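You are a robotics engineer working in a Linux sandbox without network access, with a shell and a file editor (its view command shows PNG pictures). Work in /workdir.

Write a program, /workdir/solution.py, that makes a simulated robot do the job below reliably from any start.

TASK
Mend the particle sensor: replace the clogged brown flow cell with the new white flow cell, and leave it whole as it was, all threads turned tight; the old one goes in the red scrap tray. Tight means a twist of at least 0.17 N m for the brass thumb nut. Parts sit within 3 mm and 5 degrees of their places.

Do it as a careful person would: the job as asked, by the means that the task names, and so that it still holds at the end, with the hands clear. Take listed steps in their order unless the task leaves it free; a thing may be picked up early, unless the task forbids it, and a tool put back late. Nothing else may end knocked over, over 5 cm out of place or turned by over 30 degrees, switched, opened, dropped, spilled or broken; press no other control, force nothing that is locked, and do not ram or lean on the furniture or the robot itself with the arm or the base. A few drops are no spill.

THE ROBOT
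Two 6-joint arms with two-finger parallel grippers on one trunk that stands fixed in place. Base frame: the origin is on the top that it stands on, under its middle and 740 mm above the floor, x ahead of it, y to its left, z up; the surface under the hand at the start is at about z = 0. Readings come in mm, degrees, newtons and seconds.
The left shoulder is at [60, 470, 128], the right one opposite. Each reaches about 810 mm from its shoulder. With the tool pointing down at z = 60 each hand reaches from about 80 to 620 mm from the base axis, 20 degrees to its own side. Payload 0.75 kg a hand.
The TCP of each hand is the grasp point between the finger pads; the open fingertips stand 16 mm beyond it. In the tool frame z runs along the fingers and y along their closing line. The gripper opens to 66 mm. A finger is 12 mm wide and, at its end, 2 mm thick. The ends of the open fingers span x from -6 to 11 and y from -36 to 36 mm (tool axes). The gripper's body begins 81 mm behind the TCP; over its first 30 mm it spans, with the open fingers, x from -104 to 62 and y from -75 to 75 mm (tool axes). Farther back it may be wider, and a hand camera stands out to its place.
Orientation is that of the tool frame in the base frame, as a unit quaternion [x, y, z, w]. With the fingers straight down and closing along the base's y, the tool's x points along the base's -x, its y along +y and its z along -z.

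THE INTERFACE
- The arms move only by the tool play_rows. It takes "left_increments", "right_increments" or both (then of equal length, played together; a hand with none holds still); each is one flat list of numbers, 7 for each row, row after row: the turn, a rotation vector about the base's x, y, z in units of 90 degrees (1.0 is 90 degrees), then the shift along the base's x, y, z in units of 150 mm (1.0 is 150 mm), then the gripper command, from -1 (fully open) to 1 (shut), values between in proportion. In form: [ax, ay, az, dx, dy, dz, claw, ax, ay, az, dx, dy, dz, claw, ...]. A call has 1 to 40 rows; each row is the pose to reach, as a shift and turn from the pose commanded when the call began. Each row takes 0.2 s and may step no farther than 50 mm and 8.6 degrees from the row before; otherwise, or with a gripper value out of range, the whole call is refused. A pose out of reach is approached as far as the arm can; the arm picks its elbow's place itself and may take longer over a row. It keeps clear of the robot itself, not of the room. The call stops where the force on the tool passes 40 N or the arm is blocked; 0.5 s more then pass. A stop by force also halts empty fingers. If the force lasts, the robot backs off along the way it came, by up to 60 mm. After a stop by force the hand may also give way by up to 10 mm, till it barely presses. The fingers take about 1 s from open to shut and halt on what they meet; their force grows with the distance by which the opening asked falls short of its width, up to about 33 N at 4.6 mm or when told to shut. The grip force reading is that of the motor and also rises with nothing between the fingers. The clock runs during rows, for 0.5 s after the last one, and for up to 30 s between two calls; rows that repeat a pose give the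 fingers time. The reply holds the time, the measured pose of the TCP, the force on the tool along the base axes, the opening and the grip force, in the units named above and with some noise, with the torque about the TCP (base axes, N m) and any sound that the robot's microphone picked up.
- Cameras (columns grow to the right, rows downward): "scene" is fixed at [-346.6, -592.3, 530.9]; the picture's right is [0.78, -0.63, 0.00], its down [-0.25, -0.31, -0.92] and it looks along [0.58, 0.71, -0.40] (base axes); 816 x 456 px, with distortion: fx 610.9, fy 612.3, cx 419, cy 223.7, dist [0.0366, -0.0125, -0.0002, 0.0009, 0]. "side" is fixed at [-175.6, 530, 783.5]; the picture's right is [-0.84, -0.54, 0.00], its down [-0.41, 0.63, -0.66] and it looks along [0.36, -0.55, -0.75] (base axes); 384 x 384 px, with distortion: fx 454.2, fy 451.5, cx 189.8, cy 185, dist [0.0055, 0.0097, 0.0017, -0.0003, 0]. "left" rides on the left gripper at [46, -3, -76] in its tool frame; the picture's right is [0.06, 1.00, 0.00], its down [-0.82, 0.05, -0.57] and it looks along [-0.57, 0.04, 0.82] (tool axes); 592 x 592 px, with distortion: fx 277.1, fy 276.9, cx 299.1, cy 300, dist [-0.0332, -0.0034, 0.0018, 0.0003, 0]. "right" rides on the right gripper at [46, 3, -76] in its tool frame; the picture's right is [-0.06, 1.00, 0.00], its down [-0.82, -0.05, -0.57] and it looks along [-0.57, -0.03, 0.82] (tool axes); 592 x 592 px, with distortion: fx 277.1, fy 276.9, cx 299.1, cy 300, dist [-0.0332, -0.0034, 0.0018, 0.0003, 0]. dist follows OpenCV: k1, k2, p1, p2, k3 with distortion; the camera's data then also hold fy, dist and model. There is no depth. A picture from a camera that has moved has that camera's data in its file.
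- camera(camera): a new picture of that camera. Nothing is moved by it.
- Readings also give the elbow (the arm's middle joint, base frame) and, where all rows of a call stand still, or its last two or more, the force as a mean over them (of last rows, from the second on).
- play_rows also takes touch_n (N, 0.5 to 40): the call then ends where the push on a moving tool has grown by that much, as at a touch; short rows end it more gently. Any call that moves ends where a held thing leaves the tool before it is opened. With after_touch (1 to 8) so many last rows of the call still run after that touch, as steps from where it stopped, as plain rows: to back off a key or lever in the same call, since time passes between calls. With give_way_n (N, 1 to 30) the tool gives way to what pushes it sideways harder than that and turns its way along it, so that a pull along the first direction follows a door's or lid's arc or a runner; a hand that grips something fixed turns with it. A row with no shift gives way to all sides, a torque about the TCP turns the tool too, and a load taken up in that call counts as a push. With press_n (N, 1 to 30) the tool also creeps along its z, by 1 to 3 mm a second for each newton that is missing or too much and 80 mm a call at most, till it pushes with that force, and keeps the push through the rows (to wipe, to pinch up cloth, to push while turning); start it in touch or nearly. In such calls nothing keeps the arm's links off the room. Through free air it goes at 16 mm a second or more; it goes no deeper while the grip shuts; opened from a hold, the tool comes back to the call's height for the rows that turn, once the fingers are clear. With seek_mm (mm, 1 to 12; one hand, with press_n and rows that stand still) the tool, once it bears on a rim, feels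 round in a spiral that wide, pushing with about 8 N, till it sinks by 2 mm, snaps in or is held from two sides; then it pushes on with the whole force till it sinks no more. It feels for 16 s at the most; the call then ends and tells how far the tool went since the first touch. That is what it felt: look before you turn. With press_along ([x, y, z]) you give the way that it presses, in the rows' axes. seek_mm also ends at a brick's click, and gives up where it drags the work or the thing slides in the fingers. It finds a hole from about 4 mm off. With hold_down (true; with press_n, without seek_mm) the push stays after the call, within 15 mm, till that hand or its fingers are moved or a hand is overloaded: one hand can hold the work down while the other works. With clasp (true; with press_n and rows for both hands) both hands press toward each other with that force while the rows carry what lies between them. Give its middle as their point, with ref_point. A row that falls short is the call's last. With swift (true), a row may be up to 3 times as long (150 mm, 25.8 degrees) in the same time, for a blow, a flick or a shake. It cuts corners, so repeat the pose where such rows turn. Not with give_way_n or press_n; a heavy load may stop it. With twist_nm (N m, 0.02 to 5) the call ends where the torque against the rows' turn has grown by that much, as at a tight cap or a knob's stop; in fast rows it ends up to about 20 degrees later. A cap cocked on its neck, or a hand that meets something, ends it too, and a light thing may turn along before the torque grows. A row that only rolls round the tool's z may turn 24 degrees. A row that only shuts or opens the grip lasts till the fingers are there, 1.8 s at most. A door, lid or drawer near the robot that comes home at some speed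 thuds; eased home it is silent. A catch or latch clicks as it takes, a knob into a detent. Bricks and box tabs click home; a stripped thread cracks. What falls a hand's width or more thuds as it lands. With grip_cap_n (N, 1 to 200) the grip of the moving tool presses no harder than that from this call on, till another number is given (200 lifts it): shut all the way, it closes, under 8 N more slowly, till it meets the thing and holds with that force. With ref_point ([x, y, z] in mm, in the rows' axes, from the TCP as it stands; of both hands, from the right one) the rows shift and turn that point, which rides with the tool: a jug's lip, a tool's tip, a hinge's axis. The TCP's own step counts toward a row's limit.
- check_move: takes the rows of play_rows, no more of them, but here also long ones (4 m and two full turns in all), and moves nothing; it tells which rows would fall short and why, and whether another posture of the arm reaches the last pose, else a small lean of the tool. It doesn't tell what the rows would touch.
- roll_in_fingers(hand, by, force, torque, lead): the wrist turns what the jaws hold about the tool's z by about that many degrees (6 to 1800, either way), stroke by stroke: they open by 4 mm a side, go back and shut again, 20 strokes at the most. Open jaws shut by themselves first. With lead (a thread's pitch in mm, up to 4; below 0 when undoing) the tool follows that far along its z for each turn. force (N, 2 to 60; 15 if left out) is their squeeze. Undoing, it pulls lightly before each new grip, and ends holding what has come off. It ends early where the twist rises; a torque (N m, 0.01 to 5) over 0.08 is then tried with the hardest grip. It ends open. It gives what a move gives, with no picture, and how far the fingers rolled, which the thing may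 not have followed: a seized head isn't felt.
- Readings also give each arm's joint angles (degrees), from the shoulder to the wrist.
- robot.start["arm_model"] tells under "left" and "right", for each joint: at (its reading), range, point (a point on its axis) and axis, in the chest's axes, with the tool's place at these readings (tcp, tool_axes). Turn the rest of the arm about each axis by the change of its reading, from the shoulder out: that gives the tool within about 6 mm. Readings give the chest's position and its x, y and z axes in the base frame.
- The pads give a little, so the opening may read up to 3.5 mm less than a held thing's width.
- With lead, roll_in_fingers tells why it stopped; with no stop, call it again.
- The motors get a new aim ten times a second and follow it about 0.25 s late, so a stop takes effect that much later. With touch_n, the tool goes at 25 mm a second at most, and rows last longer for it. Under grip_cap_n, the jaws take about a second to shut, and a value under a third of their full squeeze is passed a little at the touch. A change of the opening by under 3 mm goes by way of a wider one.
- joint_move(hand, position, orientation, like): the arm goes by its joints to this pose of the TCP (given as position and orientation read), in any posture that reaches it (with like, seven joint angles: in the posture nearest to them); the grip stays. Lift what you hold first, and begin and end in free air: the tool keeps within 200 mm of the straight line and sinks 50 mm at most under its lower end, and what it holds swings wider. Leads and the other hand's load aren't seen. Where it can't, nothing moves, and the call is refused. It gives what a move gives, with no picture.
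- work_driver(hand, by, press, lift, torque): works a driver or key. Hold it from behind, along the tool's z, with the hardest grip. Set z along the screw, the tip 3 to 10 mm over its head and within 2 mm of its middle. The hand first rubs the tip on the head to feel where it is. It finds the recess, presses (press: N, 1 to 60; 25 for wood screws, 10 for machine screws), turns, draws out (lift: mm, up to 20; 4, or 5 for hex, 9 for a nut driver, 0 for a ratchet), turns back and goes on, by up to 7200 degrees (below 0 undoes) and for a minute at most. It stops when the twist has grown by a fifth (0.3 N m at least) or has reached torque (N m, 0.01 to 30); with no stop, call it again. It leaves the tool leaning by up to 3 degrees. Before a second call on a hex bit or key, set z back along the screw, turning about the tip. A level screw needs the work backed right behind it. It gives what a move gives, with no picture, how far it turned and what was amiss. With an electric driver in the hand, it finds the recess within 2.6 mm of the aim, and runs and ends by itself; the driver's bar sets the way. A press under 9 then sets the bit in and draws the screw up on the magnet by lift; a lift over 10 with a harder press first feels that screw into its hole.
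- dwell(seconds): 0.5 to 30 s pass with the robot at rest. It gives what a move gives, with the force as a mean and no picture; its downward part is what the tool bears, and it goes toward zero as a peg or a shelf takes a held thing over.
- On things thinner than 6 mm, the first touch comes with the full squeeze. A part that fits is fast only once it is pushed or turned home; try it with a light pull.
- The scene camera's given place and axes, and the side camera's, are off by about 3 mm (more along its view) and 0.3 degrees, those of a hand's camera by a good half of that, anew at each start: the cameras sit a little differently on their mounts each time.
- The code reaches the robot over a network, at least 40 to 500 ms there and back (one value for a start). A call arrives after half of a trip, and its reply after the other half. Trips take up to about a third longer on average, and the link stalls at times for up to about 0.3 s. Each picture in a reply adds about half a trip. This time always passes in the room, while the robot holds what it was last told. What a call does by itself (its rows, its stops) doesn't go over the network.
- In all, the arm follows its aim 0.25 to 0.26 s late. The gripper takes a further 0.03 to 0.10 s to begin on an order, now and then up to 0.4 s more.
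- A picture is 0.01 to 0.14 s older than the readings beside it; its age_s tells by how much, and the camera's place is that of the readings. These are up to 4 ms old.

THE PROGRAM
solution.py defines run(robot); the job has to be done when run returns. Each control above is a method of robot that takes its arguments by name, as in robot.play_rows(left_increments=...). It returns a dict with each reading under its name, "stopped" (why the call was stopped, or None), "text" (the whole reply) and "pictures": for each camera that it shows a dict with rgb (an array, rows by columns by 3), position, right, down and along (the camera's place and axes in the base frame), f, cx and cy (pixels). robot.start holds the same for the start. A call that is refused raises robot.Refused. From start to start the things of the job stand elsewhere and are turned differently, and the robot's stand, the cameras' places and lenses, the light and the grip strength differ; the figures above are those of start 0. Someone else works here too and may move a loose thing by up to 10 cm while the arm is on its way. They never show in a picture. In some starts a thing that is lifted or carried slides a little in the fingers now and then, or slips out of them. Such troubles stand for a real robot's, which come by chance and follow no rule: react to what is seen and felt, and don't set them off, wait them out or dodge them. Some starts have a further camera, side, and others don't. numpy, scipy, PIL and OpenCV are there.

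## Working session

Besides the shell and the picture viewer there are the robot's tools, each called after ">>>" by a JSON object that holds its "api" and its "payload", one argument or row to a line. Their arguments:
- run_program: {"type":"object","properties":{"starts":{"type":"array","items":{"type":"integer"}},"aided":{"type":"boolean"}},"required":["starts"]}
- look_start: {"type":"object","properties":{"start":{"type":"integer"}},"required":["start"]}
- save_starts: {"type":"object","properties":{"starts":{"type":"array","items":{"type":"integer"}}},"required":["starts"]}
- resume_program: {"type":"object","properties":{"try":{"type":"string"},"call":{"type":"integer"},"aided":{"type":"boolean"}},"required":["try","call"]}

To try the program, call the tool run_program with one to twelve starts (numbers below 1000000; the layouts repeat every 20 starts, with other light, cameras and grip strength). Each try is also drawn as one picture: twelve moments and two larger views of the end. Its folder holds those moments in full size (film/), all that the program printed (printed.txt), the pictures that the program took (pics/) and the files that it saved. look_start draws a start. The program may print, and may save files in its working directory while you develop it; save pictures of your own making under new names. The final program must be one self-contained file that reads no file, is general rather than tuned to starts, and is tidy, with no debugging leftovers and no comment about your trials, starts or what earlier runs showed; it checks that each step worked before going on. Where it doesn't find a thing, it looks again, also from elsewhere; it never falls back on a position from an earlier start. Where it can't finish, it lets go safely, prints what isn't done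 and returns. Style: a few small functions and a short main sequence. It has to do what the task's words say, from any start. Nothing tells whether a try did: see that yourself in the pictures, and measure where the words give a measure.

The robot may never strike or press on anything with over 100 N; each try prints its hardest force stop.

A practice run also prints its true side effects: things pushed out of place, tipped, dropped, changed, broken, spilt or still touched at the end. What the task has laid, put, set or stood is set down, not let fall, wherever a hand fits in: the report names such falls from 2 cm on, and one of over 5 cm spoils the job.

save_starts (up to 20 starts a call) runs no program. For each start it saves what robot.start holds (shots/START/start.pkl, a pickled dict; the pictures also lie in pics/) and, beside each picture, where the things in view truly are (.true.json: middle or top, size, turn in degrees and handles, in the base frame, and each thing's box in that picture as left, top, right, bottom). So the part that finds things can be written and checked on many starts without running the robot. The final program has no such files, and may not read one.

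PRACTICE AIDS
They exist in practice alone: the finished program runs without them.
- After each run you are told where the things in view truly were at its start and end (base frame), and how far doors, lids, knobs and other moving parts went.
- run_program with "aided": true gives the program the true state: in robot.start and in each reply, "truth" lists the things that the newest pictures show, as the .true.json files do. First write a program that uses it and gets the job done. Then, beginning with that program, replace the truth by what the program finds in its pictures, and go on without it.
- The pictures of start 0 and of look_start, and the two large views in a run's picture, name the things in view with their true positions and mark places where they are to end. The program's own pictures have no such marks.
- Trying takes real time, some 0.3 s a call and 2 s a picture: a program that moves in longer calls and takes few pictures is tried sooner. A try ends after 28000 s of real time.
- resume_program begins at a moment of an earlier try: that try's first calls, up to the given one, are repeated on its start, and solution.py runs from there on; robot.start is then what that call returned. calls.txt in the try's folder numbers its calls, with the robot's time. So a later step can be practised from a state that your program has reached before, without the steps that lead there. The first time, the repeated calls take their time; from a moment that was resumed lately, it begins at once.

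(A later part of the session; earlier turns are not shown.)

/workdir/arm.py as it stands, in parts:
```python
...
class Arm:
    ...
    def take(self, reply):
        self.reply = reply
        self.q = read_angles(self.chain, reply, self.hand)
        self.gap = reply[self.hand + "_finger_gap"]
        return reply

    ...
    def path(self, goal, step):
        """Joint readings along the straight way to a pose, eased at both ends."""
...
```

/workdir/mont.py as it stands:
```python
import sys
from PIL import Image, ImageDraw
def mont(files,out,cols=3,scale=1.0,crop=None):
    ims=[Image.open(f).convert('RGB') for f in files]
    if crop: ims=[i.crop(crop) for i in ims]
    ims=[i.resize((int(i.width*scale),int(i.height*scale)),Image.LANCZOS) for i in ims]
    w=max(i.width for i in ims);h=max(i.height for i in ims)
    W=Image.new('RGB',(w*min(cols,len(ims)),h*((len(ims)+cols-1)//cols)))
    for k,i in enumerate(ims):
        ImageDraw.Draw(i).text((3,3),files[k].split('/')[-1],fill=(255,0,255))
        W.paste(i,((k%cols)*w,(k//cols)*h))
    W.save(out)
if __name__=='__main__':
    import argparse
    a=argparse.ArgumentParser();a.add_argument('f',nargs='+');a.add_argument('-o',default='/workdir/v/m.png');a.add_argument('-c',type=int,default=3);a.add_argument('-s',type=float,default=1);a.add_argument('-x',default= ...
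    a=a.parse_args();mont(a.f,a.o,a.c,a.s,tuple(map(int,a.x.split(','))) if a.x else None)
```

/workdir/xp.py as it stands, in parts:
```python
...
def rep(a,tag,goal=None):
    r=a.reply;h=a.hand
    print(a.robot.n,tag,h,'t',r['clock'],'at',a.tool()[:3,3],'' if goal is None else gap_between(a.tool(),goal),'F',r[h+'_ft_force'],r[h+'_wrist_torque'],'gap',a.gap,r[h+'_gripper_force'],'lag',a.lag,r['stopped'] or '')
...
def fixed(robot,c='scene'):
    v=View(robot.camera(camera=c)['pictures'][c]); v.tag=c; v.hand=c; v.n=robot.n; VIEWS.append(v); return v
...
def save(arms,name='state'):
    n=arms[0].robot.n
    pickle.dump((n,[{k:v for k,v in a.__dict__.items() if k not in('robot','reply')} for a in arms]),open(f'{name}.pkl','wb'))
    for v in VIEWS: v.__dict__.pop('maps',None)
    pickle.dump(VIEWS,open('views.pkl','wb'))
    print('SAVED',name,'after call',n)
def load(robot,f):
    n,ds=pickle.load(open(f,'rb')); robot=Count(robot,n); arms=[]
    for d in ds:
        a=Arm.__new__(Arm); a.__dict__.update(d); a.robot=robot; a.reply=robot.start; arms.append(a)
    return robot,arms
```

>>> {"api": "resume_program", "payload": {
  "try": "004_start0",
  "call": 98,
  "aided": true
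}}

```text
start 0: the program ran to its end; ended at 220 s after 54 calls; force stops 0; side effects: none; picture: runs/006_start0/film.png
truly, at the start (base frame, mm): white flow cell middle [189.0, -207.0, 31.0], turned 20.0 degrees; blue sensor hood middle [195.0, 0.0, 59.0], turned -90.0 degrees; brass thumb nut middle [195.0, 74.0, 95.0], turned -90.0 degrees; brass thumb nut middle [195.0, -74.0, 95.0], turned -90.0 degrees; scrap top [139.0, 231.0, 4.0], turned -64.0 degrees; sensor leaflet middle [392.0, -135.0, 133.0], turned -92.0 degrees; red scrap tray middle [139.0, 231.0, 14.0], turned -64.0 degrees; sealed swab carton middle [555.0, 450.0, 28.0], turned -85.0 degrees
truly, at the end (base frame, mm): white flow cell middle [189.0, -207.0, 31.0], turned 20.0 degrees; blue sensor hood middle [195.0, 0.0, 59.0], turned -90.0 degrees; brass thumb nut middle [195.0, 74.0, 95.0], turned -90.0 degrees; brass thumb nut middle [195.0, -74.0, 95.0], turned -90.0 degrees; scrap top [139.0, 231.0, 4.0], turned -64.0 degrees; sensor leaflet middle [392.0, -135.0, 133.0], turned -92.0 degrees; red scrap tray middle [139.0, 231.0, 14.0], turned -64.0 degrees; sealed swab carton middle [555.0, 450.0, 28.0], turned -85.0 degrees
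029] [-1.7, -5.8, -1.8] [0.12, -0.07, 0.0] 202.9
back [-0.56  0.86 -0.56  0.32  0.01 -0.56] [73.7, 20.4, 0.0, 78.6, -3.0, 80.7, 72.2] [198.5, -33.6, 141.6] [-0.016, 1.0, -0.006, 0.025] [1.9, 7.1, 0.6] [-0.11, 0.04, 0.0] 204.2
both [-0.36  1.   -0.68  0.32  0.02 -0.47] [73.9, 20.6, 0.0, 78.5, -3.0, 80.7, 72.3] [197.2, -32.7, 141.1] [-0.017, 1.0, -0.006, 0.025] [1.6, 7.6, -0.4] [-0.12, 0.05, -0.02] 206.1
both [-0.32  0.93 -0.49  0.33 -0.11 -0.39] [73.9, 20.5, 0.0, 78.7, -3.0, 80.6, 72.4] [196.7, -32.9, 140.7] [-0.017, 1.0, -0.006, 0.025] [2.0, 7.2, 1.3] [-0.12, 0.04, 0.01] 208.0
both [-0.34  0.85 -0.51  0.31 -0.02 -0.39] [73.9, 20.4, 0.0, 78.7, -3.0, 80.7, 72.4] [196.9, -33.2, 141.4] [-0.017, 1.0, -0.006, 0.025] [2.1, 7.3, 0.1] [-0.14, 0.02, 0.01] 209.9
both [-0.41  0.78 -0.58  0.31  0.01 -0.48] [73.8, 20.4, 0.0, 78.6, -3.0, 80.7, 72.3] [197.4, -33.3, 142.3] [-0.017, 0.999, -0.005, 0.026] [2.9, 7.0, 1.4] [-0.08, -0.01, 0.01] 211.9
both [-0.27  0.72 -0.31  0.31 -0.11 -0.37] [74.0, 20.3, 0.0, 78.9, -3.0, 80.6, 72.4] [196.2, -33.6, 141.4] [-0.017, 1.0, -0.006, 0.025] [1.6, 7.8, 0.8] [-0.11, 0.03, -0.01] 213.8
both [-0.43  0.82 -0.52  0.32 -0.01 -0.49] [73.8, 20.4, 0.0, 78.7, -3.0, 80.7, 72.3] [197.5, -33.4, 141.7] [-0.017, 1.0, -0.006, 0.025] [2.5, 6.8, 1.2] [-0.12, 0.01, 0.01] 215.7
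both [-0.38  0.92 -0.7   0.31  0.09 -0.48] [73.9, 20.5, 0.0, 78.5, -3.0, 80.8, 72.3] [197.3, -32.9, 141.8] [-0.017, 1.0, -0.006, 0.025] [0.8, 7.4, 1.2] [-0.14, 0.03, 0.01] 217.6
both [-0.21  1.01 -1.02  0.33  0.3  -0.29] [74.0, 20.6, 0.0, 78.2, -3.0, 81.0, 72.5] [196.1, -31.8, 142.8] [-0.017, 1.0, -0.006, 0.025] [2.6, 7.3, 0.2] [-0.1, 0.04, 0.0] 219.5
clock: 219.5
left_position: [210.6, 296.7, 250.9]
left_orientation: [-0.003, 1.0, -0.012, 0.009]
left_ft_force: [0.9, -0.5, 0.0]
left_mean force: [-0.13, 0.2, 0.08]
left_wrist_torque: [0.02, 0.0, -0.04]
left_finger_gap: 66.0
left_gripper_force: 0.0
left_joint angles: [48.9, -25.4, 0.0, 110.5, 0.2, 93.3, 49.1]
left_elbow: [11.9, 526.2, 425.8]
right_position: [196.1, -31.8, 142.8]
right_orientation: [-0.017, 1.0, -0.006, 0.025]
right_ft_force: [2.6, 7.3, 0.2]
right_mean force: [2.2, 7.09, 0.21]
right_wrist_torque: [-0.1, 0.04, 0.0]
right_finger_gap: 36.2
right_gripper_force: 0.0
right_joint angles: [74.0, 20.6, 0.0, 78.2, -3.0, 81.0, 72.5]
right_elbow: [101.6, -315.4, 387.2]
right joints allow a turn about the tool's z of: [100.0, -240.0]
chest position: [-0.1, 0.0, 127.9]
chest axes: [[1.0, 0.0, 0.0], [0.0, 1.0, 0.0], [0.0, 0.0, 1.0]]
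```

```bash
cd /workdir; cat runs/006_start0/printed.txt | head -70
```

```text
99 go right t 143.4 at [ -1.99 -40.44 148.11] [-1.99 -0.44 -1.89 -0.39 -0.6   0.41] F [-1.8, -5.2, -0.6] [0.13, -0.07, 0.01] gap 36.2 0.1 lag [-0.34  0.05 -0.12  0.41  0.12 -0.05] 
dwell [-0.08 -0.   -0.02  0.13 -0.02 -0.17] [74.1, 19.6, 0.0, 79.2, -3.2, 80.7, 72.6] [194.8, -35.0, 145.7] [-0.017, 0.999, -0.003, 0.028] [0.7, 1.6, 0.2] [-0.14, -0.02, 0.02] 145.8
dwell [-0.1   0.01 -0.07  0.19 -0.02 -0.21] [74.1, 19.6, 0.0, 79.1, -3.1, 80.7, 72.6] [194.8, -34.9, 145.8] [-0.018, 0.999, -0.002, 0.028] [0.1, 1.1, 0.5] [-0.13, -0.04, -0.01] 147.2
dwell [-0.11 -0.03 -0.05  0.19 -0.06 -0.22] [74.1, 19.6, 0.0, 79.1, -3.1, 80.6, 72.6] [194.9, -34.9, 146.0] [-0.018, 0.999, -0.002, 0.028] [0.1, 1.2, 0.5] [-0.11, -0.02, -0.02] 148.7
dwell [-0.11 -0.05 -0.04  0.19 -0.09 -0.22] [74.1, 19.5, 0.0, 79.1, -3.1, 80.6, 72.6] [194.9, -34.8, 146.1] [-0.018, 0.999, -0.002, 0.028] [-0.1, 1.5, -0.5] [-0.1, -0.02, -0.03] 150.1
dwell [-0.1  -0.05 -0.05  0.19 -0.09 -0.21] [74.1, 19.5, 0.0, 79.1, -3.1, 80.6, 72.6] [194.9, -34.7, 146.2] [-0.018, 0.999, -0.002, 0.028] [1.0, 0.5, -0.3] [-0.12, -0.01, -0.01] 151.4
dwell [-0.1  -0.06 -0.06  0.2  -0.11 -0.21] [74.1, 19.5, 0.0, 79.1, -3.1, 80.6, 72.6] [194.9, -34.6, 146.3] [-0.018, 0.999, -0.001, 0.028] [0.5, 0.5, 0.0] [-0.09, -0.04, -0.01] 152.8
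dwell [-0.11 -0.07 -0.07  0.19 -0.11 -0.22] [74.1, 19.5, 0.0, 79.1, -3.1, 80.6, 72.6] [195.0, -34.6, 146.4] [-0.018, 0.999, -0.001, 0.028] [0.3, 0.7, 0.2] [-0.07, 0.0, -0.03] 154.3
dwell [-0.11 -0.08 -0.07  0.19 -0.11 -0.22] [74.1, 19.5, 0.0, 79.1, -3.1, 80.6, 72.6] [195.0, -34.6, 146.5] [-0.018, 0.999, -0.001, 0.028] [0.5, 1.0, -0.6] [-0.1, -0.03, -0.01] 155.7
zero [-0.11 -0.08 -0.07  0.19 -0.1  -0.22] [74.1, 19.5, 0.0, 79.1, -3.1, 80.6, 72.6] [195.0, -34.6, 146.6] [-0.018, 0.999, -0.001, 0.028] [-0.5, 2.1, 0.8] [-0.07, -0.02, -0.02] 156.6
zero [-0.11 -0.08 -0.07  0.19 -0.1  -0.22] [74.1, 19.5, 0.0, 79.1, -3.1, 80.6, 72.6] [195.0, -34.6, 146.6] [-0.018, 0.999, -0.001, 0.028] [0.3, 0.7, -0.4] [-0.08, -0.01, 0.0] 157.5
zero [-0.13 -0.08 -0.09  0.2  -0.11 -0.19] [74.1, 19.5, 0.0, 79.1, -3.1, 80.6, 72.6] [195.1, -34.5, 146.7] [-0.017, 0.999, -0.001, 0.028] [-0.1, 1.2, -0.6] [-0.04, -0.02, -0.02] 158.4
zero [-0.13 -0.09 -0.09  0.21 -0.13 -0.19] [74.1, 19.5, 0.0, 79.1, -3.1, 80.6, 72.6] [195.1, -34.5, 146.7] [-0.017, 0.999, 0.0, 0.028] [0.3, 1.5, -0.7] [-0.06, -0.03, 0.0] 159.3
zero [-0.16 -0.11 -0.08  0.2  -0.12 -0.2 ] [74.1, 19.5, 0.0, 79.1, -3.1, 80.6, 72.6] [195.4, -34.7, 146.8] [-0.017, 0.999, 0.0, 0.028] [0.9, 1.5, -0.5] [-0.04, 0.0, 0.0] 160.2
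zero [-0.16 -0.11 -0.08  0.2  -0.12 -0.2 ] [74.1, 19.5, 0.0, 79.1, -3.1, 80.6, 72.6] [195.4, -34.7, 146.8] [-0.017, 0.999, 0.0, 0.028] [-0.8, 1.7, 0.3] [-0.04, 0.03, -0.02] 161.2
zero [-0.16 -0.12 -0.08  0.2  -0.11 -0.2 ] [74.1, 19.5, 0.0, 79.1, -3.1, 80.6, 72.6] [195.4, -34.7, 146.9] [-0.017, 0.999, 0.0, 0.028] [-0.7, 1.4, 0.1] [-0.04, -0.04, -0.02] 162.1
zero [-0.17 -0.11 -0.09  0.19 -0.11 -0.2 ] [74.1, 19.5, 0.0, 79.1, -3.1, 80.6, 72.6] [195.5, -34.7, 146.9] [-0.017, 0.999, 0.0, 0.028] [1.0, 1.4, 0.0] [-0.02, 0.02, -0.03] 163.0
zero [-0.17 -0.12 -0.09  0.19 -0.11 -0.2 ] [74.1, 19.5, 0.0, 79.1, -3.1, 80.6, 72.6] [195.5, -34.7, 147.0] [-0.017, 0.999, 0.0, 0.028] [0.8, 0.9, -0.1] [-0.02, -0.03, -0.01] 163.9
zero [-0.17 -0.12 -0.09  0.19 -0.11 -0.2 ] [74.1, 19.5, 0.0, 79.1, -3.1, 80.6, 72.6] [195.5, -34.7, 147.0] [-0.017, 0.999, 0.0, 0.028] [0.1, 0.4, -0.3] [-0.05, 0.0, 0.0] 164.8
zero [-0.17 -0.15 -0.07  0.19 -0.13 -0.2 ] [74.1, 19.4, 0.0, 79.1, -3.1, 80.6, 72.6] [195.5, -34.7, 147.0] [-0.017, 0.999, 0.0, 0.028] [0.6, 0.6, -0.7] [-0.02, 0.0, 0.01] 165.8
zero [-0.17 -0.17 -0.04  0.19 -0.18 -0.2 ] [74.1, 19.4, 0.0, 79.1, -3.1, 80.5, 72.6] [195.5, -34.7, 147.1] [-0.017, 0.999, 0.0, 0.028] [0.6, 0.8, 0.9] [-0.01, -0.01, 0.01] 166.7
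zero10 [-0.18 -0.18 -0.05  0.19 -0.18 -0.2 ] [74.1, 19.4, 0.0, 79.1, -3.1, 80.5, 72.6] [195.6, -34.7, 147.2] [-0.017, 0.999, 0.0, 0.028] [0.6, 0.8, 0.3] [-0.01, -0.04, -0.03] 169.5
zero10 [-0.2  -0.18 -0.06  0.21 -0.18 -0.21] [74.0, 19.4, 0.0, 79.1, -3.1, 80.5, 72.6] [195.6, -34.6, 147.3] [-0.017, 0.999, 0.0, 0.028] [-1.1, 0.1, 0.3] [-0.03, -0.05, -0.01] 172.2
zero10 [-0.19 -0.17 -0.07  0.21 -0.19 -0.21] [74.0, 19.4, 0.0, 79.1, -3.1, 80.5, 72.6] [195.6, -34.5, 147.3] [-0.017, 0.999, 0.0, 0.028] [-0.6, 1.1, 0.8] [-0.05, -0.03, -0.03] 174.9
zero10 [-0.19 -0.18 -0.08  0.21 -0.18 -0.21] [74.0, 19.4, 0.0, 79.1, -3.1, 80.5, 72.6] [195.6, -34.5, 147.4] [-0.017, 0.999, 0.0, 0.028] [0.1, 1.0, 0.0] [-0.02, 0.0, -0.02] 177.6
up [-0.71  1.2  -4.16  0.19  2.13 -1.  ] [73.5, 20.8, 0.0, 75.0, -3.1, 82.8, 71.8] [202.3, -26.8, 157.6] [-0.018, 0.999, 0.003, 0.03] [-1.7, -5.5, -2.0] [0.13, -0.1, -0.04] 178.9
back [-0.41  0.84 -0.6   0.22 -0.   -0.48] [73.8, 20.4, 0.0, 78.6, -3.1, 80.7, 72.3] [197.8, -33.1, 142.0] [-0.017, 0.999, -0.006, 0.026] [1.7, 7.2, 0.5] [-0.15, 0.01, 0.01] 180.3
up [-0.84  1.21 -4.26  0.24  2.22 -1.11] [73.4, 20.8, 0.0, 74.9, -3.0, 82.9, 71.7] [203.2, -27.0, 158.0] [-0.018, 0.999, 0.003, 0.03] [-1.6, -6.2, -1.9] [0.11, -0.04, -0.02] 181.6
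back [-0.56  0.87 -0.69  0.29  0.12 -0.67] [73.7, 20.5, 0.0, 78.5, -3.0, 80.8, 72.1] [198.7, -33.5, 142.2] [-0.017, 0.999, -0.006, 0.026] [2.5, 7.6, 1.0] [-0.15, 0.04, -0.01] 182.9
up [-0.9   1.32 -4.52  0.27  2.35 -1.2 ] [73.4, 20.9, 0.0, 74.7, -3.0, 83.1, 71.6] [203.8, -26.4, 158.5] [-0.018, 0.999, 0.004, 0.029] [-2.2, -5.1, -1.1] [0.11, -0.08, -0.01] 184.4
back [-0.51  0.98 -0.91  0.26  0.21 -0.59] [73.8, 20.6, 0.0, 78.3, -3.0, 80.9, 72.2] [198.6, -32.8, 142.5] [-0.017, 0.999, -0.006, 0.026] [1.8, 7.4, 1.0] [-0.12, 0.06, 0.01] 185.7
up [-0.91  1.19 -4.18  0.29  2.13 -1.1 ] [73.3, 20.8, 0.0, 75.0, -3.0, 82.8, 71.7] [203.6, -27.1, 157.8] [-0.017, 0.999, 0.003, 0.029] [-1.1, -6.4, -1.8] [0.12, -0.03, 0.05] 187.0
back [-0.44  0.83 -0.59  0.29  0.08 -0.56] [73.8, 20.4, 0.0, 78.6, -3.0, 80.8, 72.2] [197.7, -33.5, 142.0] [-0.017, 0.999, -0.006, 0.026] [2.1, 7.4, 0.1] [-0.16, 0.0, -0.04] 188.4
up [-1.05  1.22 -4.15  0.29  2.13 -1.28] [73.2, 20.8, 0.0, 75.0, -3.0, 82.8, 71.5] [204.6, -27.6, 157.4] [-0.017, 0.999, 0.003, 0.029] [-2.9, -5.7, -1.6] [0.12, -0.07, 0.02] 189.7
back [-0.6   0.85 -0.51  0.27 -0.04 -0.68] [73.7, 20.4, 0.0, 78.7, -3.0, 80.7, 72.1] [199.0, -33.8, 141.4] [-0.017, 0.999, -0.006, 0.026] [1.9, 6.4, 1.0] [-0.12, 0.01, 0.0] 191.0
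up [-1.03  1.2  -4.21  0.28  2.19 -1.31] [73.2, 20.8, 0.0, 75.0, -3.0, 82.9, 71.5] [204.5, -27.5, 157.9] [-0.018, 0.999, 0.003, 0.029] [-2.4, -6.4, -3.2] [0.11, -0.05, 0.0] 192.3
back [-0.64  0.65 -0.16  0.28 -0.2  -0.69] [73.6, 20.2, 0.0, 79.0, -3.0, 80.5, 72.1] [199.0, -34.9, 141.2] [-0.017, 0.999, -0.006, 0.026] [1.9, 7.7, 0.8] [-0.13, 0.02, 0.02] 193.7
up [-0.99  1.03 -3.87  0.27  2.01 -1.19] [73.3, 20.6, 0.0, 75.3, -3.0, 82.7, 71.6] [204.0, -28.2, 157.4] [-0.017, 0.999, 0.003, 0.029] [-2.0, -4.5, -3.2] [0.14, -0.07, -0.01] 195.0
back [-0.54  0.79 -0.47  0.3   0.02 -0.66] [73.7, 20.4, 0.0, 78.7, -3.0, 80.7, 72.1] [198.3, -34.1, 141.7] [-0.017, 0.999, -0.006, 0.026] [0.9, 8.0, 1.4] [-0.15, 0.06, 0.0] 196.3
up [-0.99  1.17 -4.15  0.29  2.12 -1.23] [73.2, 20.7, 0.0, 75.0, -3.0, 82.8, 71.6] [204.2, -27.4, 157.8] [-0.018, 0.999, 0.003, 0.029] [-2.8, -5.7, -1.6] [0.14, -0.04, 0.02] 197.6
back [-0.75  0.83 -0.6   0.31  0.08 -0.8 ] [73.5, 20.4, 0.0, 78.6, -3.0, 80.8, 72.0] [200.0, -34.2, 142.0] [-0.017, 1.0, -0.006, 0.025] [2.5, 7.4, 0.5] [-0.15, 0.05, 0.05] 198.9
up [-0.85  1.21 -4.37  0.29  2.3  -1.08] [73.4, 20.8, 0.0, 74.8, -3.0, 83.0, 71.7] [203.2, -26.8, 158.6] [-0.017, 0.999, 0.004, 0.029] [-2.6, -5.4, -2.2] [0.11, -0.04, -0.01] 200.3
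back [-0.63  0.78 -0.38  0.3  -0.12 -0.65] [73.6, 20.3, 0.0, 78.8, -3.0, 80.6, 72.1] [199.0, -34.1, 141.3] [-0.016, 1.0, -0.006, 0.026] [2.7, 7.0, 1.2] [-0.1, 0.02, 0.01] 201.6
up [-0.89  1.22 -4.11  0.27  2.08 -1.19] [73.4, 20.8, 0.0, 75.1, -3.0, 82.8, 71.6] [203.5, -27.1, 157.2] [-0.018, 0.999, 0.003, 0.029] [-1.7, -5.8, -1.8] [0.12, -0.07, 0.0] 202.9
back [-0.56  0.86 -0.56  0.32  0.01 -0.56] [73.7, 20.4, 0.0, 78.6, -3.0, 80.7, 72.2] [198.5, -33.6, 141.6] [-0.016, 1.0, -0.006, 0.025] [1.9, 7.1, 0.6] [-0.11, 0.04, 0.0] 204.2
both [-0.36  1.   -0.68  0.32  0.02 -0.47] [73.9, 20.6, 0.0, 78.5, -3.0, 80.7, 72.3] [197.2, -32.7, 141.1] [-0.017, 1.0, -0.006, 0.025] [1.6, 7.6, -0.4] [-0.12, 0.05, -0.02] 206.1
both [-0.32  0.93 -0.49  0.33 -0.11 -0.39] [73.9, 20.5, 0.0, 78.7, -3.0, 80.6, 72.4] [196.7, -32.9, 140.7] [-0.017, 1.0, -0.006, 0.025] [2.0, 7.2, 1.3] [-0.12, 0.04, 0.01] 208.0
both [-0.34  0.85 -0.51  0.31 -0.02 -0.39] [73.9, 20.4, 0.0, 78.7, -3.0, 80.7, 72.4] [196.9, -33.2, 141.4] [-0.017, 1.0, -0.006, 0.025] [2.1, 7.3, 0.1] [-0.14, 0.02, 0.01] 209.9
both [-0.41  0.78 -0.58  0.31  0.01 -0.48] [73.8, 20.4, 0.0, 78.6, -3.0, 80.7, 72.3] [197.4, -33.3, 142.3] [-0.017, 0.999, -0.005, 0.026] [2.9, 7.0, 1.4] [-0.08, -0.01, 0.01] 211.9
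both [-0.27  0.72 -0.31  0.31 -0.11 -0.37] [74.0, 20.3, 0.0, 78.9, -3.0, 80.6, 72.4] [196.2, -33.6, 141.4] [-0.017, 1.0, -0.006, 0.025] [1.6, 7.8, 0.8] [-0.11, 0.03, -0.01] 213.8
both [-0.43  0.82 -0.52  0.32 -0.01 -0.49] [73.8, 20.4, 0.0, 78.7, -3.0, 80.7, 72.3] [197.5, -33.4, 141.7] [-0.017, 1.0, -0.006, 0.025] [2.5, 6.8, 1.2] [-0.12, 0.01, 0.01] 215.7
both [-0.38  0.92 -0.7   0.31  0.09 -0.48] [73.9, 20.5, 0.0, 78.5, -3.0, 80.8, 72.3] [197.3, -32.9, 141.8] [-0.017, 1.0, -0.006, 0.025] [0.8, 7.4, 1.2] [-0.14, 0.03, 0.01] 217.6
both [-0.21  1.01 -1.02  0.33  0.3  -0.29] [74.0, 20.6, 0.0, 78.2, -3.0, 81.0, 72.5] [196.1, -31.8, 142.8] [-0.017, 1.0, -0.006, 0.025] [2.6, 7.3, 0.2] [-0.1, 0.04, 0.0] 219.5
clock: 219.5
left_position: [210.6, 296.7, 250.9]
left_orientation: [-0.003, 1.0, -0.012, 0.009]
left_ft_force: [0.9, -0.5, 0.0]
left_mean force: [-0.13, 0.2, 0.08]
left_wrist_torque: [0.02, 0.0, -0.04]
left_finger_gap: 66.0
left_gripper_force: 0.0
left_joint angles: [48.9, -25.4, 0.0, 110.5, 0.2, 93.3, 49.1]
left_elbow: [11.9, 526.2, 425.8]
right_position: [196.1, -31.8, 142.8]
right_orientation: [-0.017, 1.0, -0.006, 0.025]
right_ft_force: [2.6, 7.3, 0.2]
right_mean force: [2.2, 7.09, 0.21]
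right_wrist_torque: [-0.1, 0.04, 0.0]
right_finger_gap: 36.2
right_gripper_force: 0.0
```

```bash
cd /workdir; cat > solution.py <<'EOF'
import sys; sys.path.insert(0,'/workdir')
from xp import *
def run(robot):
    robot,arms=load(robot,'/workdir/runs/004_start0/state.pkl'); L,R=arms
    for k in range(5):
        r=R.take(robot.roll_in_fingers(hand='right',by=-360,lead=-1.5,force=20))
        print(r['text'].split('left_position')[0], {k:v for k,v in r.items() if not k.startswith(('left','right','text','chest','truth'))}); rep(R,'roll'); print(R.q)
        v=robot.camera(camera='right'); print([t for t in v['truth'] if 'nut' in t['name']])
    print(r['text'])
    fixed(robot)
    save(arms)
EOF
```

```text
(no output)
```

>>> {"api": "resume_program", "payload": {
  "try": "004_start0",
  "call": 98,
  "aided": true
}}

```text
start 0: the program ran to its end; ended at 311 s after 11 calls; force stops 0; side effects: none; picture: runs/007_start0/film.png
truly, at the start (base frame, mm): white flow cell middle [189.0, -207.0, 31.0], turned 20.0 degrees; blue sensor hood middle [195.0, 0.0, 59.0], turned -90.0 degrees; brass thumb nut middle [195.0, 74.0, 95.0], turned -90.0 degrees; brass thumb nut middle [195.0, -74.0, 95.0], turned -90.0 degrees; scrap top [139.0, 231.0, 4.0], turned -64.0 degrees; sensor leaflet middle [392.0, -135.0, 133.0], turned -92.0 degrees; red scrap tray middle [139.0, 231.0, 14.0], turned -64.0 degrees; sealed swab carton middle [555.0, 450.0, 28.0], turned -85.0 degrees
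truly, at the end (base frame, mm): white flow cell middle [189.0, -207.0, 31.0], turned 20.0 degrees; blue sensor hood middle [195.0, 0.0, 59.0], turned -90.0 degrees; brass thumb nut middle [195.0, 74.0, 96.0], turned -90.0 degrees; brass thumb nut middle [195.0, -74.0, 100.0], turned -100.0 degrees; scrap top [139.0, 231.0, 4.0], turned -64.0 degrees; sensor leaflet middle [392.0, -135.0, 133.0], turned -92.0 degrees; red scrap tray middle [139.0, 231.0, 14.0], turned -64.0 degrees; sealed swab carton middle [555.0, 450.0, 28.0], turned -85.0 degrees
 roll right t 233.8 at [ -0.86 -73.81 110.29]  F [0.3, 1.3, 1.0] [-0.07, -0.01, 0.0] gap 38.1 0.0 lag [ 0.2   0.05  0.25 -0.29 -0.05  0.18] 
[  73.02   15.9    92.51   -3.72   71.8  -105.12]
[{'name': 'brass thumb nut', 'centre': [195.0, 74.0, 96.0], 'size': [25.0, 25.0, 15.0], 'yaw': -90.0, 'tilt': 0, 'foot_top_z': [88.0, 103.0]}, {'name': 'brass thumb nut', 'centre': [195.0, -74.0, 98.0], 'size': [25.0, 25.0, 15.0], 'yaw': -95.0, 'tilt': 0, 'foot_top_z': [91.0, 106.0]}]
clock: 274.0
 {'stopped': None, 'clock': 274.0, 'fingers rolled': -360.0, 'strokes': 3, 'pictures': {}}
105 roll right t 274.0 at [ -0.73 -73.87 111.35]  F [0.0, 1.3, -0.1] [-0.04, -0.01, -0.02] gap 58.1 0.0 lag [ 0.2   0.05  0.25 -0.29 -0.05  0.18] 
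[  72.98   15.78   92.46   -3.69   71.89 -103.22]
[{'name': 'brass thumb nut', 'centre': [195.0, 74.0, 96.0], 'size': [25.0, 25.0, 15.0], 'yaw': -90.0, 'tilt': 0, 'foot_top_z': [88.0, 103.0]}, {'name': 'brass thumb nut', 'centre': [195.0, -74.0, 99.0], 'size': [25.0, 25.0, 15.0], 'yaw': -97.0, 'tilt': 0, 'foot_top_z': [92.0, 107.0]}]
clock: 309.9
 {'stopped': None, 'clock': 309.9, 'fingers rolled': -360.0, 'strokes': 3, 'pictures': {}}
107 roll right t 309.9 at [ -0.88 -73.76 112.18]  F [0.5, 0.4, 0.3] [-0.09, -0.01, 0.0] gap 38.2 0.0 lag [ 0.2   0.05  0.25 -0.29 -0.05  0.18] 
[  73.01   15.83   92.22   -3.7    72.21 -101.69]
[{'name': 'brass thumb nut', 'centre': [195.0, 74.0, 96.0], 'size': [25.0, 25.0, 15.0], 'yaw': -90.0, 'tilt': 0, 'foot_top_z': [88.0, 103.0]}, {'name': 'brass thumb nut', 'centre': [195.0, -74.0, 100.0], 'size': [25.0, 25.0, 15.0], 'yaw': -100.0, 'tilt': 0, 'foot_top_z': [93.0, 108.0]}]
clock: 309.9
left_position: [211.1, 296.5, 250.3]
left_orientation: [-0.003, 1.0, -0.012, 0.009]
left_ft_force: [-0.1, -0.7, 0.5]
left_mean force: [-0.19, 0.11, 0.0]
left_wrist_torque: [0.04, -0.02, -0.01]
left_finger_gap: 66.0
left_gripper_force: 0.0
left_joint angles: [48.8, -25.4, 0.0, 110.5, 0.2, 93.2, 49.1]
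left_elbow: [11.8, 526.2, 426.7]
right_position: [195.4, -68.5, 108.0]
right_orientation: [0.999, -0.037, 0.029, 0.01]
right_ft_force: [0.5, 0.4, 0.3]
right_mean force: [0.26, 0.88, 0.41]
right_wrist_torque: [-0.09, -0.01, 0.0]
right_finger_gap: 38.2
right_gripper_force: 0.0
right_joint angles: [73.0, 15.8, 0.0, 92.2, -3.7, 72.2, -101.7]
right_elbow: [100.1, -336.8, 401.9]
chest position: [-0.1, 0.0, 127.9]
chest axes: [[1.0, 0.0, 0.0], [0.0, 1.0, 0.0], [0.0, 0.0, 1.0]]
fingers rolled: -360.0
strokes: 3
SAVED state after call 109
```

```bash
cd /workdir; cat runs/007_start0/printed.txt | head -70;  python3 mont.py $(ls runs/007_start0/pics/*.png | tail -6) -c 3 -x 100,100,600,420
```

```text
clock: 166.9
 {'stopped': None, 'clock': 166.9, 'fingers rolled': -360.0, 'strokes': 3, 'pictures': {}}
99 roll right t 166.9 at [ -0.93 -73.73 108.86]  F [-0.1, -1.2, -0.2] [-0.02, -0.01, 0.01] gap 38.1 0.1 lag [ 0.2   0.05  0.25 -0.29 -0.05  0.18] 
[  73.03   15.95   92.72   -3.71   71.47 -107.41]
[{'name': 'brass thumb nut', 'centre': [195.0, 74.0, 96.0], 'size': [25.0, 25.0, 15.0], 'yaw': -90.0, 'tilt': 0, 'foot_top_z': [88.0, 103.0]}, {'name': 'brass thumb nut', 'centre': [195.0, -74.0, 96.0], 'size': [25.0, 25.0, 15.0], 'yaw': -91.0, 'tilt': 0, 'foot_top_z': [89.0, 104.0]}]
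clock: 200.6
 {'stopped': None, 'clock': 200.6, 'fingers rolled': -360.0, 'strokes': 3, 'pictures': {}}
101 roll right t 200.6 at [ -1.34 -73.81 109.71]  F [0.7, 1.3, 0.1] [-0.04, -0.03, -0.02] gap 38.1 0.1 lag [ 0.2   0.05  0.25 -0.29 -0.05  0.18] 
[  73.11   15.9    92.61   -3.78   71.69 -106.41]
[{'name': 'brass thumb nut', 'centre': [195.0, 74.0, 96.0], 'size': [25.0, 25.0, 15.0], 'yaw': -90.0, 'tilt': 0, 'foot_top_z': [88.0, 103.0]}, {'name': 'brass thumb nut', 'centre': [195.0, -74.0, 97.0], 'size': [25.0, 25.0, 15.0], 'yaw': -93.0, 'tilt': 0, 'foot_top_z': [90.0, 105.0]}]
clock: 233.8
 {'stopped': None, 'clock': 233.8, 'fingers rolled': -360.0, 'strokes': 3, 'pictures': {}}
103 roll right t 233.8 at [ -0.86 -73.81 110.29]  F [0.3, 1.3, 1.0] [-0.07, -0.01, 0.0] gap 38.1 0.0 lag [ 0.2   0.05  0.25 -0.29 -0.05  0.18] 
[  73.02   15.9    92.51   -3.72   71.8  -105.12]
[{'name': 'brass thumb nut', 'centre': [195.0, 74.0, 96.0], 'size': [25.0, 25.0, 15.0], 'yaw': -90.0, 'tilt': 0, 'foot_top_z': [88.0, 103.0]}, {'name': 'brass thumb nut', 'centre': [195.0, -74.0, 98.0], 'size': [25.0, 25.0, 15.0], 'yaw': -95.0, 'tilt': 0, 'foot_top_z': [91.0, 106.0]}]
clock: 274.0
 {'stopped': None, 'clock': 274.0, 'fingers rolled': -360.0, 'strokes': 3, 'pictures': {}}
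105 roll right t 274.0 at [ -0.73 -73.87 111.35]  F [0.0, 1.3, -0.1] [-0.04, -0.01, -0.02] gap 58.1 0.0 lag [ 0.2   0.05  0.25 -0.29 -0.05  0.18] 
[  72.98   15.78   92.46   -3.69   71.89 -103.22]
[{'name': 'brass thumb nut', 'centre': [195.0, 74.0, 96.0], 'size': [25.0, 25.0, 15.0], 'yaw': -90.0, 'tilt': 0, 'foot_top_z': [88.0, 103.0]}, {'name': 'brass thumb nut', 'centre': [195.0, -74.0, 99.0], 'size': [25.0, 25.0, 15.0], 'yaw': -97.0, 'tilt': 0, 'foot_top_z': [92.0, 107.0]}]
clock: 309.9
 {'stopped': None, 'clock': 309.9, 'fingers rolled': -360.0, 'strokes': 3, 'pictures': {}}
107 roll right t 309.9 at [ -0.88 -73.76 112.18]  F [0.5, 0.4, 0.3] [-0.09, -0.01, 0.0] gap 38.2 0.0 lag [ 0.2   0.05  0.25 -0.29 -0.05  0.18] 
[  73.01   15.83   92.22   -3.7    72.21 -101.69]
[{'name': 'brass thumb nut', 'centre': [195.0, 74.0, 96.0], 'size': [25.0, 25.0, 15.0], 'yaw': -90.0, 'tilt': 0, 'foot_top_z': [88.0, 103.0]}, {'name': 'brass thumb nut', 'centre': [195.0, -74.0, 100.0], 'size': [25.0, 25.0, 15.0], 'yaw': -100.0, 'tilt': 0, 'foot_top_z': [93.0, 108.0]}]
clock: 309.9
left_position: [211.1, 296.5, 250.3]
left_orientation: [-0.003, 1.0, -0.012, 0.009]
left_ft_force: [-0.1, -0.7, 0.5]
left_mean force: [-0.19, 0.11, 0.0]
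left_wrist_torque: [0.04, -0.02, -0.01]
left_finger_gap: 66.0
left_gripper_force: 0.0
left_joint angles: [48.8, -25.4, 0.0, 110.5, 0.2, 93.2, 49.1]
left_elbow: [11.8, 526.2, 426.7]
right_position: [195.4, -68.5, 108.0]
right_orientation: [0.999, -0.037, 0.029, 0.01]
right_ft_force: [0.5, 0.4, 0.3]
right_mean force: [0.26, 0.88, 0.41]
right_wrist_torque: [-0.09, -0.01, 0.0]
right_finger_gap: 38.2
right_gripper_force: 0.0
right_joint angles: [73.0, 15.8, 0.0, 92.2, -3.7, 72.2, -101.7]
right_elbow: [100.1, -336.8, 401.9]
chest position: [-0.1, 0.0, 127.9]
chest axes: [[1.0, 0.0, 0.0], [0.0, 1.0, 0.0], [0.0, 0.0, 1.0]]
fingers rolled: -360.0
strokes: 3
SAVED state after call 109
```

View /workdir/v/m.png

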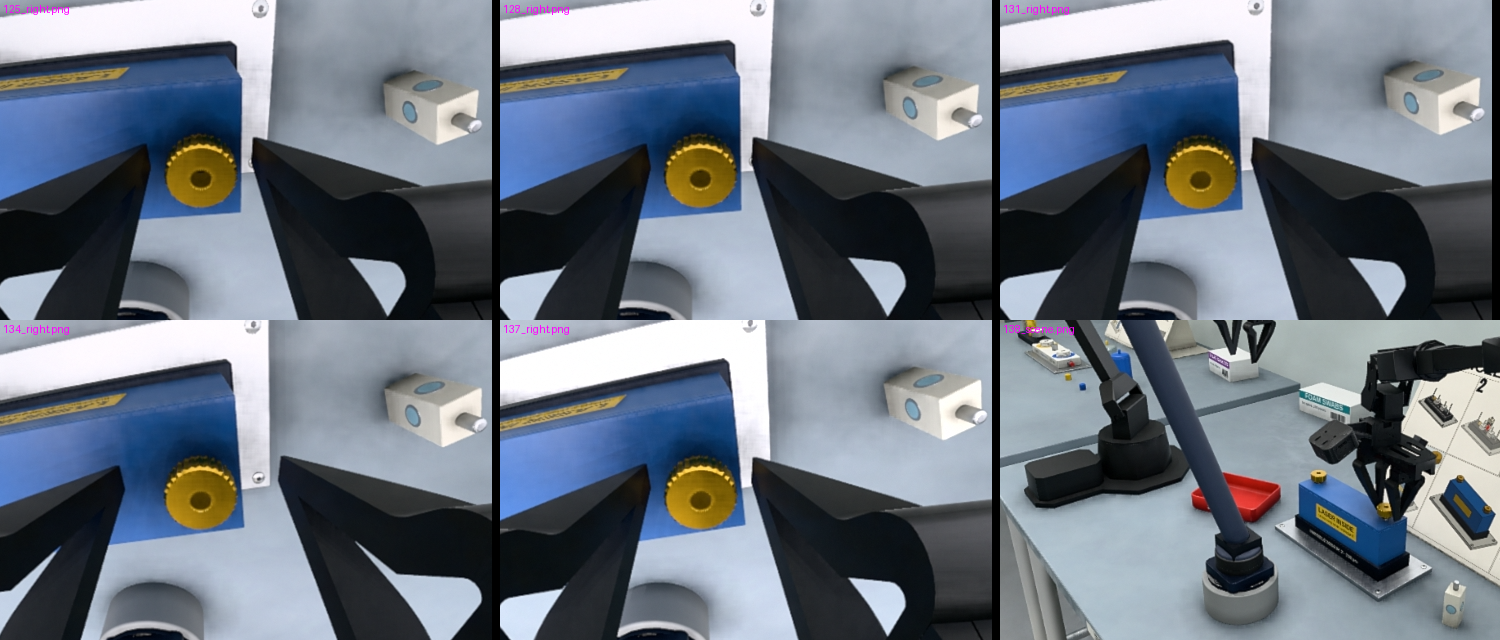

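```bash
cd /workdir; cat > solution.py <<'EOF'
import sys; sys.path.insert(0,'/workdir')
from xp import *
def extra(r): return {k:v for k,v in r.items() if not k.startswith(('left','right','text','chest','truth','pictures'))}
def run(robot):
    robot,arms=load(robot,'/workdir/runs/007_start0/state.pkl'); L,R=arms
    for k in range(3):
        t=time.time()
        r=R.take(robot.roll_in_fingers(hand='right',by=-1440,lead=-1.0,force=20))
        print(extra(r),time.time()-t); rep(R,'roll'); print(R.q)
        v=robot.camera(camera='right'); print([t for t in v['truth'] if 'nut' in t['name']])
        if R.gap<30: break
    print(r['text'])
    fixed(robot)
    save(arms)
EOF
```

```text
(no output)
```

>>> {"api": "resume_program", "payload": {
  "try": "007_start0",
  "call": 109,
  "aided": true
}}

```text
start 0: the program ran to its end; ended at 441 s after 5 calls; force stops 0; side effects: none; picture: runs/008_start0/film.png
truly, at the start (base frame, mm): white flow cell middle [189.0, -207.0, 31.0], turned 20.0 degrees; blue sensor hood middle [195.0, 0.0, 59.0], turned -90.0 degrees; brass thumb nut middle [195.0, 74.0, 95.0], turned -90.0 degrees; brass thumb nut middle [195.0, -74.0, 95.0], turned -90.0 degrees; scrap top [139.0, 231.0, 4.0], turned -64.0 degrees; sensor leaflet middle [392.0, -135.0, 133.0], turned -92.0 degrees; red scrap tray middle [139.0, 231.0, 14.0], turned -64.0 degrees; sealed swab carton middle [555.0, 450.0, 28.0], turned -85.0 degrees
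truly, at the end (base frame, mm): white flow cell middle [198.0, -216.0, 31.0], turned 83.0 degrees; blue sensor hood middle [195.0, 0.0, 59.0], turned -90.0 degrees; brass thumb nut middle [195.0, 74.0, 96.0], turned -90.0 degrees; brass thumb nut middle [165.0, -207.0, 8.0], turned -163.0 degrees; scrap top [139.0, 231.0, 4.0], turned -64.0 degrees; sensor leaflet middle [392.0, -135.0, 133.0], turned -92.0 degrees; red scrap tray middle [139.0, 231.0, 14.0], turned -64.0 degrees; sealed swab carton middle [555.0, 450.0, 28.0], turned -85.0 degrees
{'stopped': None, 'clock': 384.1, 'fingers rolled': -692.0, 'strokes': 6} 79.30599594116211
110 roll right t 384.1 at [ -1.16 -72.77 120.19]  F [-1.0, -1.8, -1.8] [0.11, -0.07, 0.05] gap 37.7 0.1 lag [ 0.2   0.05  0.25 -0.29 -0.05  0.18] 
[ 72.97  15.63  90.86  -3.42  73.9  -12.61]
[{'name': 'brass thumb nut', 'centre': [195.0, 74.0, 96.0], 'size': [25.0, 25.0, 15.0], 'yaw': -90.0, 'tilt': 0, 'foot_top_z': [88.0, 103.0]}, {'name': 'brass thumb nut', 'centre': [195.0, -74.0, 101.0], 'size': [25.0, 25.0, 15.0], 'yaw': 151.0, 'tilt': 0, 'foot_top_z': [94.0, 109.0]}]
{'stopped': 'the grip shut on nothing', 'clock': 440.2, 'heard': 'thud', 'fingers rolled': -320.0, 'strokes': 3} 51.34578204154968
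112 roll right t 440.2 at [ -1.12 -73.48 117.8 ]  F [-0.2, 0.1, 0.7] [0.08, -0.08, 0.01] gap 0.2 25.5 lag [ 0.2   0.05  0.25 -0.29 -0.05  0.18] the grip shut on nothing
[72.79 15.32 91.79 -3.11 72.78 20.11]
[{'name': 'brass thumb nut', 'centre': [195.0, 74.0, 96.0], 'size': [25.0, 25.0, 15.0], 'yaw': -90.0, 'tilt': 0, 'foot_top_z': [88.0, 103.0]}, {'name': 'brass thumb nut', 'centre': [165.0, -207.0, 8.0], 'size': [25.0, 25.0, 15.0], 'yaw': -163.0, 'tilt': 180, 'foot_top_z': [0.0, 15.0]}]
clock: 440.2
left_position: [211.1, 296.5, 250.3]
left_orientation: [-0.003, 1.0, -0.012, 0.009]
left_ft_force: [0.0, -0.4, 0.7]
left_mean force: [-0.04, 0.04, -0.12]
left_wrist_torque: [0.01, -0.02, 0.0]
left_finger_gap: 66.0
left_gripper_force: 0.1
left_joint angles: [48.8, -25.4, 0.0, 110.5, 0.2, 93.2, 49.1]
left_elbow: [11.8, 526.2, 426.7]
right_position: [195.3, -68.1, 113.8]
right_orientation: [-0.45, 0.892, -0.017, 0.02]
right_ft_force: [-0.2, 0.1, 0.7]
right_mean force: [-0.19, -0.64, 0.25]
right_wrist_torque: [0.08, -0.08, 0.01]
right_finger_gap: 0.2
right_gripper_force: 25.5
right_joint angles: [72.8, 15.3, 0.0, 91.8, -3.1, 72.8, 20.1]
right_elbow: [99.2, -339.6, 401.9]
chest position: [-0.1, 0.0, 127.9]
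chest axes: [[1.0, 0.0, 0.0], [0.0, 1.0, 0.0], [0.0, 0.0, 1.0]]
heard: thud
fingers rolled: -320.0
strokes: 3
stopped: the grip shut on nothing
SAVED state after call 114
```

```bash
cd /workdir; cat runs/008_start0/printed.txt | head -70;  python3 mont.py $(ls runs/008_start0/pics/*.png | tail -3) -c 3 -x 100,100,600,420
```

```text
{'stopped': None, 'clock': 384.1, 'fingers rolled': -692.0, 'strokes': 6} 79.30599594116211
110 roll right t 384.1 at [ -1.16 -72.77 120.19]  F [-1.0, -1.8, -1.8] [0.11, -0.07, 0.05] gap 37.7 0.1 lag [ 0.2   0.05  0.25 -0.29 -0.05  0.18] 
[ 72.97  15.63  90.86  -3.42  73.9  -12.61]
[{'name': 'brass thumb nut', 'centre': [195.0, 74.0, 96.0], 'size': [25.0, 25.0, 15.0], 'yaw': -90.0, 'tilt': 0, 'foot_top_z': [88.0, 103.0]}, {'name': 'brass thumb nut', 'centre': [195.0, -74.0, 101.0], 'size': [25.0, 25.0, 15.0], 'yaw': 151.0, 'tilt': 0, 'foot_top_z': [94.0, 109.0]}]
{'stopped': 'the grip shut on nothing', 'clock': 440.2, 'heard': 'thud', 'fingers rolled': -320.0, 'strokes': 3} 51.34578204154968
112 roll right t 440.2 at [ -1.12 -73.48 117.8 ]  F [-0.2, 0.1, 0.7] [0.08, -0.08, 0.01] gap 0.2 25.5 lag [ 0.2   0.05  0.25 -0.29 -0.05  0.18] the grip shut on nothing
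[72.79 15.32 91.79 -3.11 72.78 20.11]
[{'name': 'brass thumb nut', 'centre': [195.0, 74.0, 96.0], 'size': [25.0, 25.0, 15.0], 'yaw': -90.0, 'tilt': 0, 'foot_top_z': [88.0, 103.0]}, {'name': 'brass thumb nut', 'centre': [165.0, -207.0, 8.0], 'size': [25.0, 25.0, 15.0], 'yaw': -163.0, 'tilt': 180, 'foot_top_z': [0.0, 15.0]}]
clock: 440.2
left_position: [211.1, 296.5, 250.3]
left_orientation: [-0.003, 1.0, -0.012, 0.009]
left_ft_force: [0.0, -0.4, 0.7]
left_mean force: [-0.04, 0.04, -0.12]
left_wrist_torque: [0.01, -0.02, 0.0]
left_finger_gap: 66.0
left_gripper_force: 0.1
left_joint angles: [48.8, -25.4, 0.0, 110.5, 0.2, 93.2, 49.1]
left_elbow: [11.8, 526.2, 426.7]
right_position: [195.3, -68.1, 113.8]
right_orientation: [-0.45, 0.892, -0.017, 0.02]
right_ft_force: [-0.2, 0.1, 0.7]
right_mean force: [-0.19, -0.64, 0.25]
right_wrist_torque: [0.08, -0.08, 0.01]
right_finger_gap: 0.2
right_gripper_force: 25.5
right_joint angles: [72.8, 15.3, 0.0, 91.8, -3.1, 72.8, 20.1]
right_elbow: [99.2, -339.6, 401.9]
chest position: [-0.1, 0.0, 127.9]
chest axes: [[1.0, 0.0, 0.0], [0.0, 1.0, 0.0], [0.0, 0.0, 1.0]]
heard: thud
fingers rolled: -320.0
strokes: 3
stopped: the grip shut on nothing
SAVED state after call 114
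```

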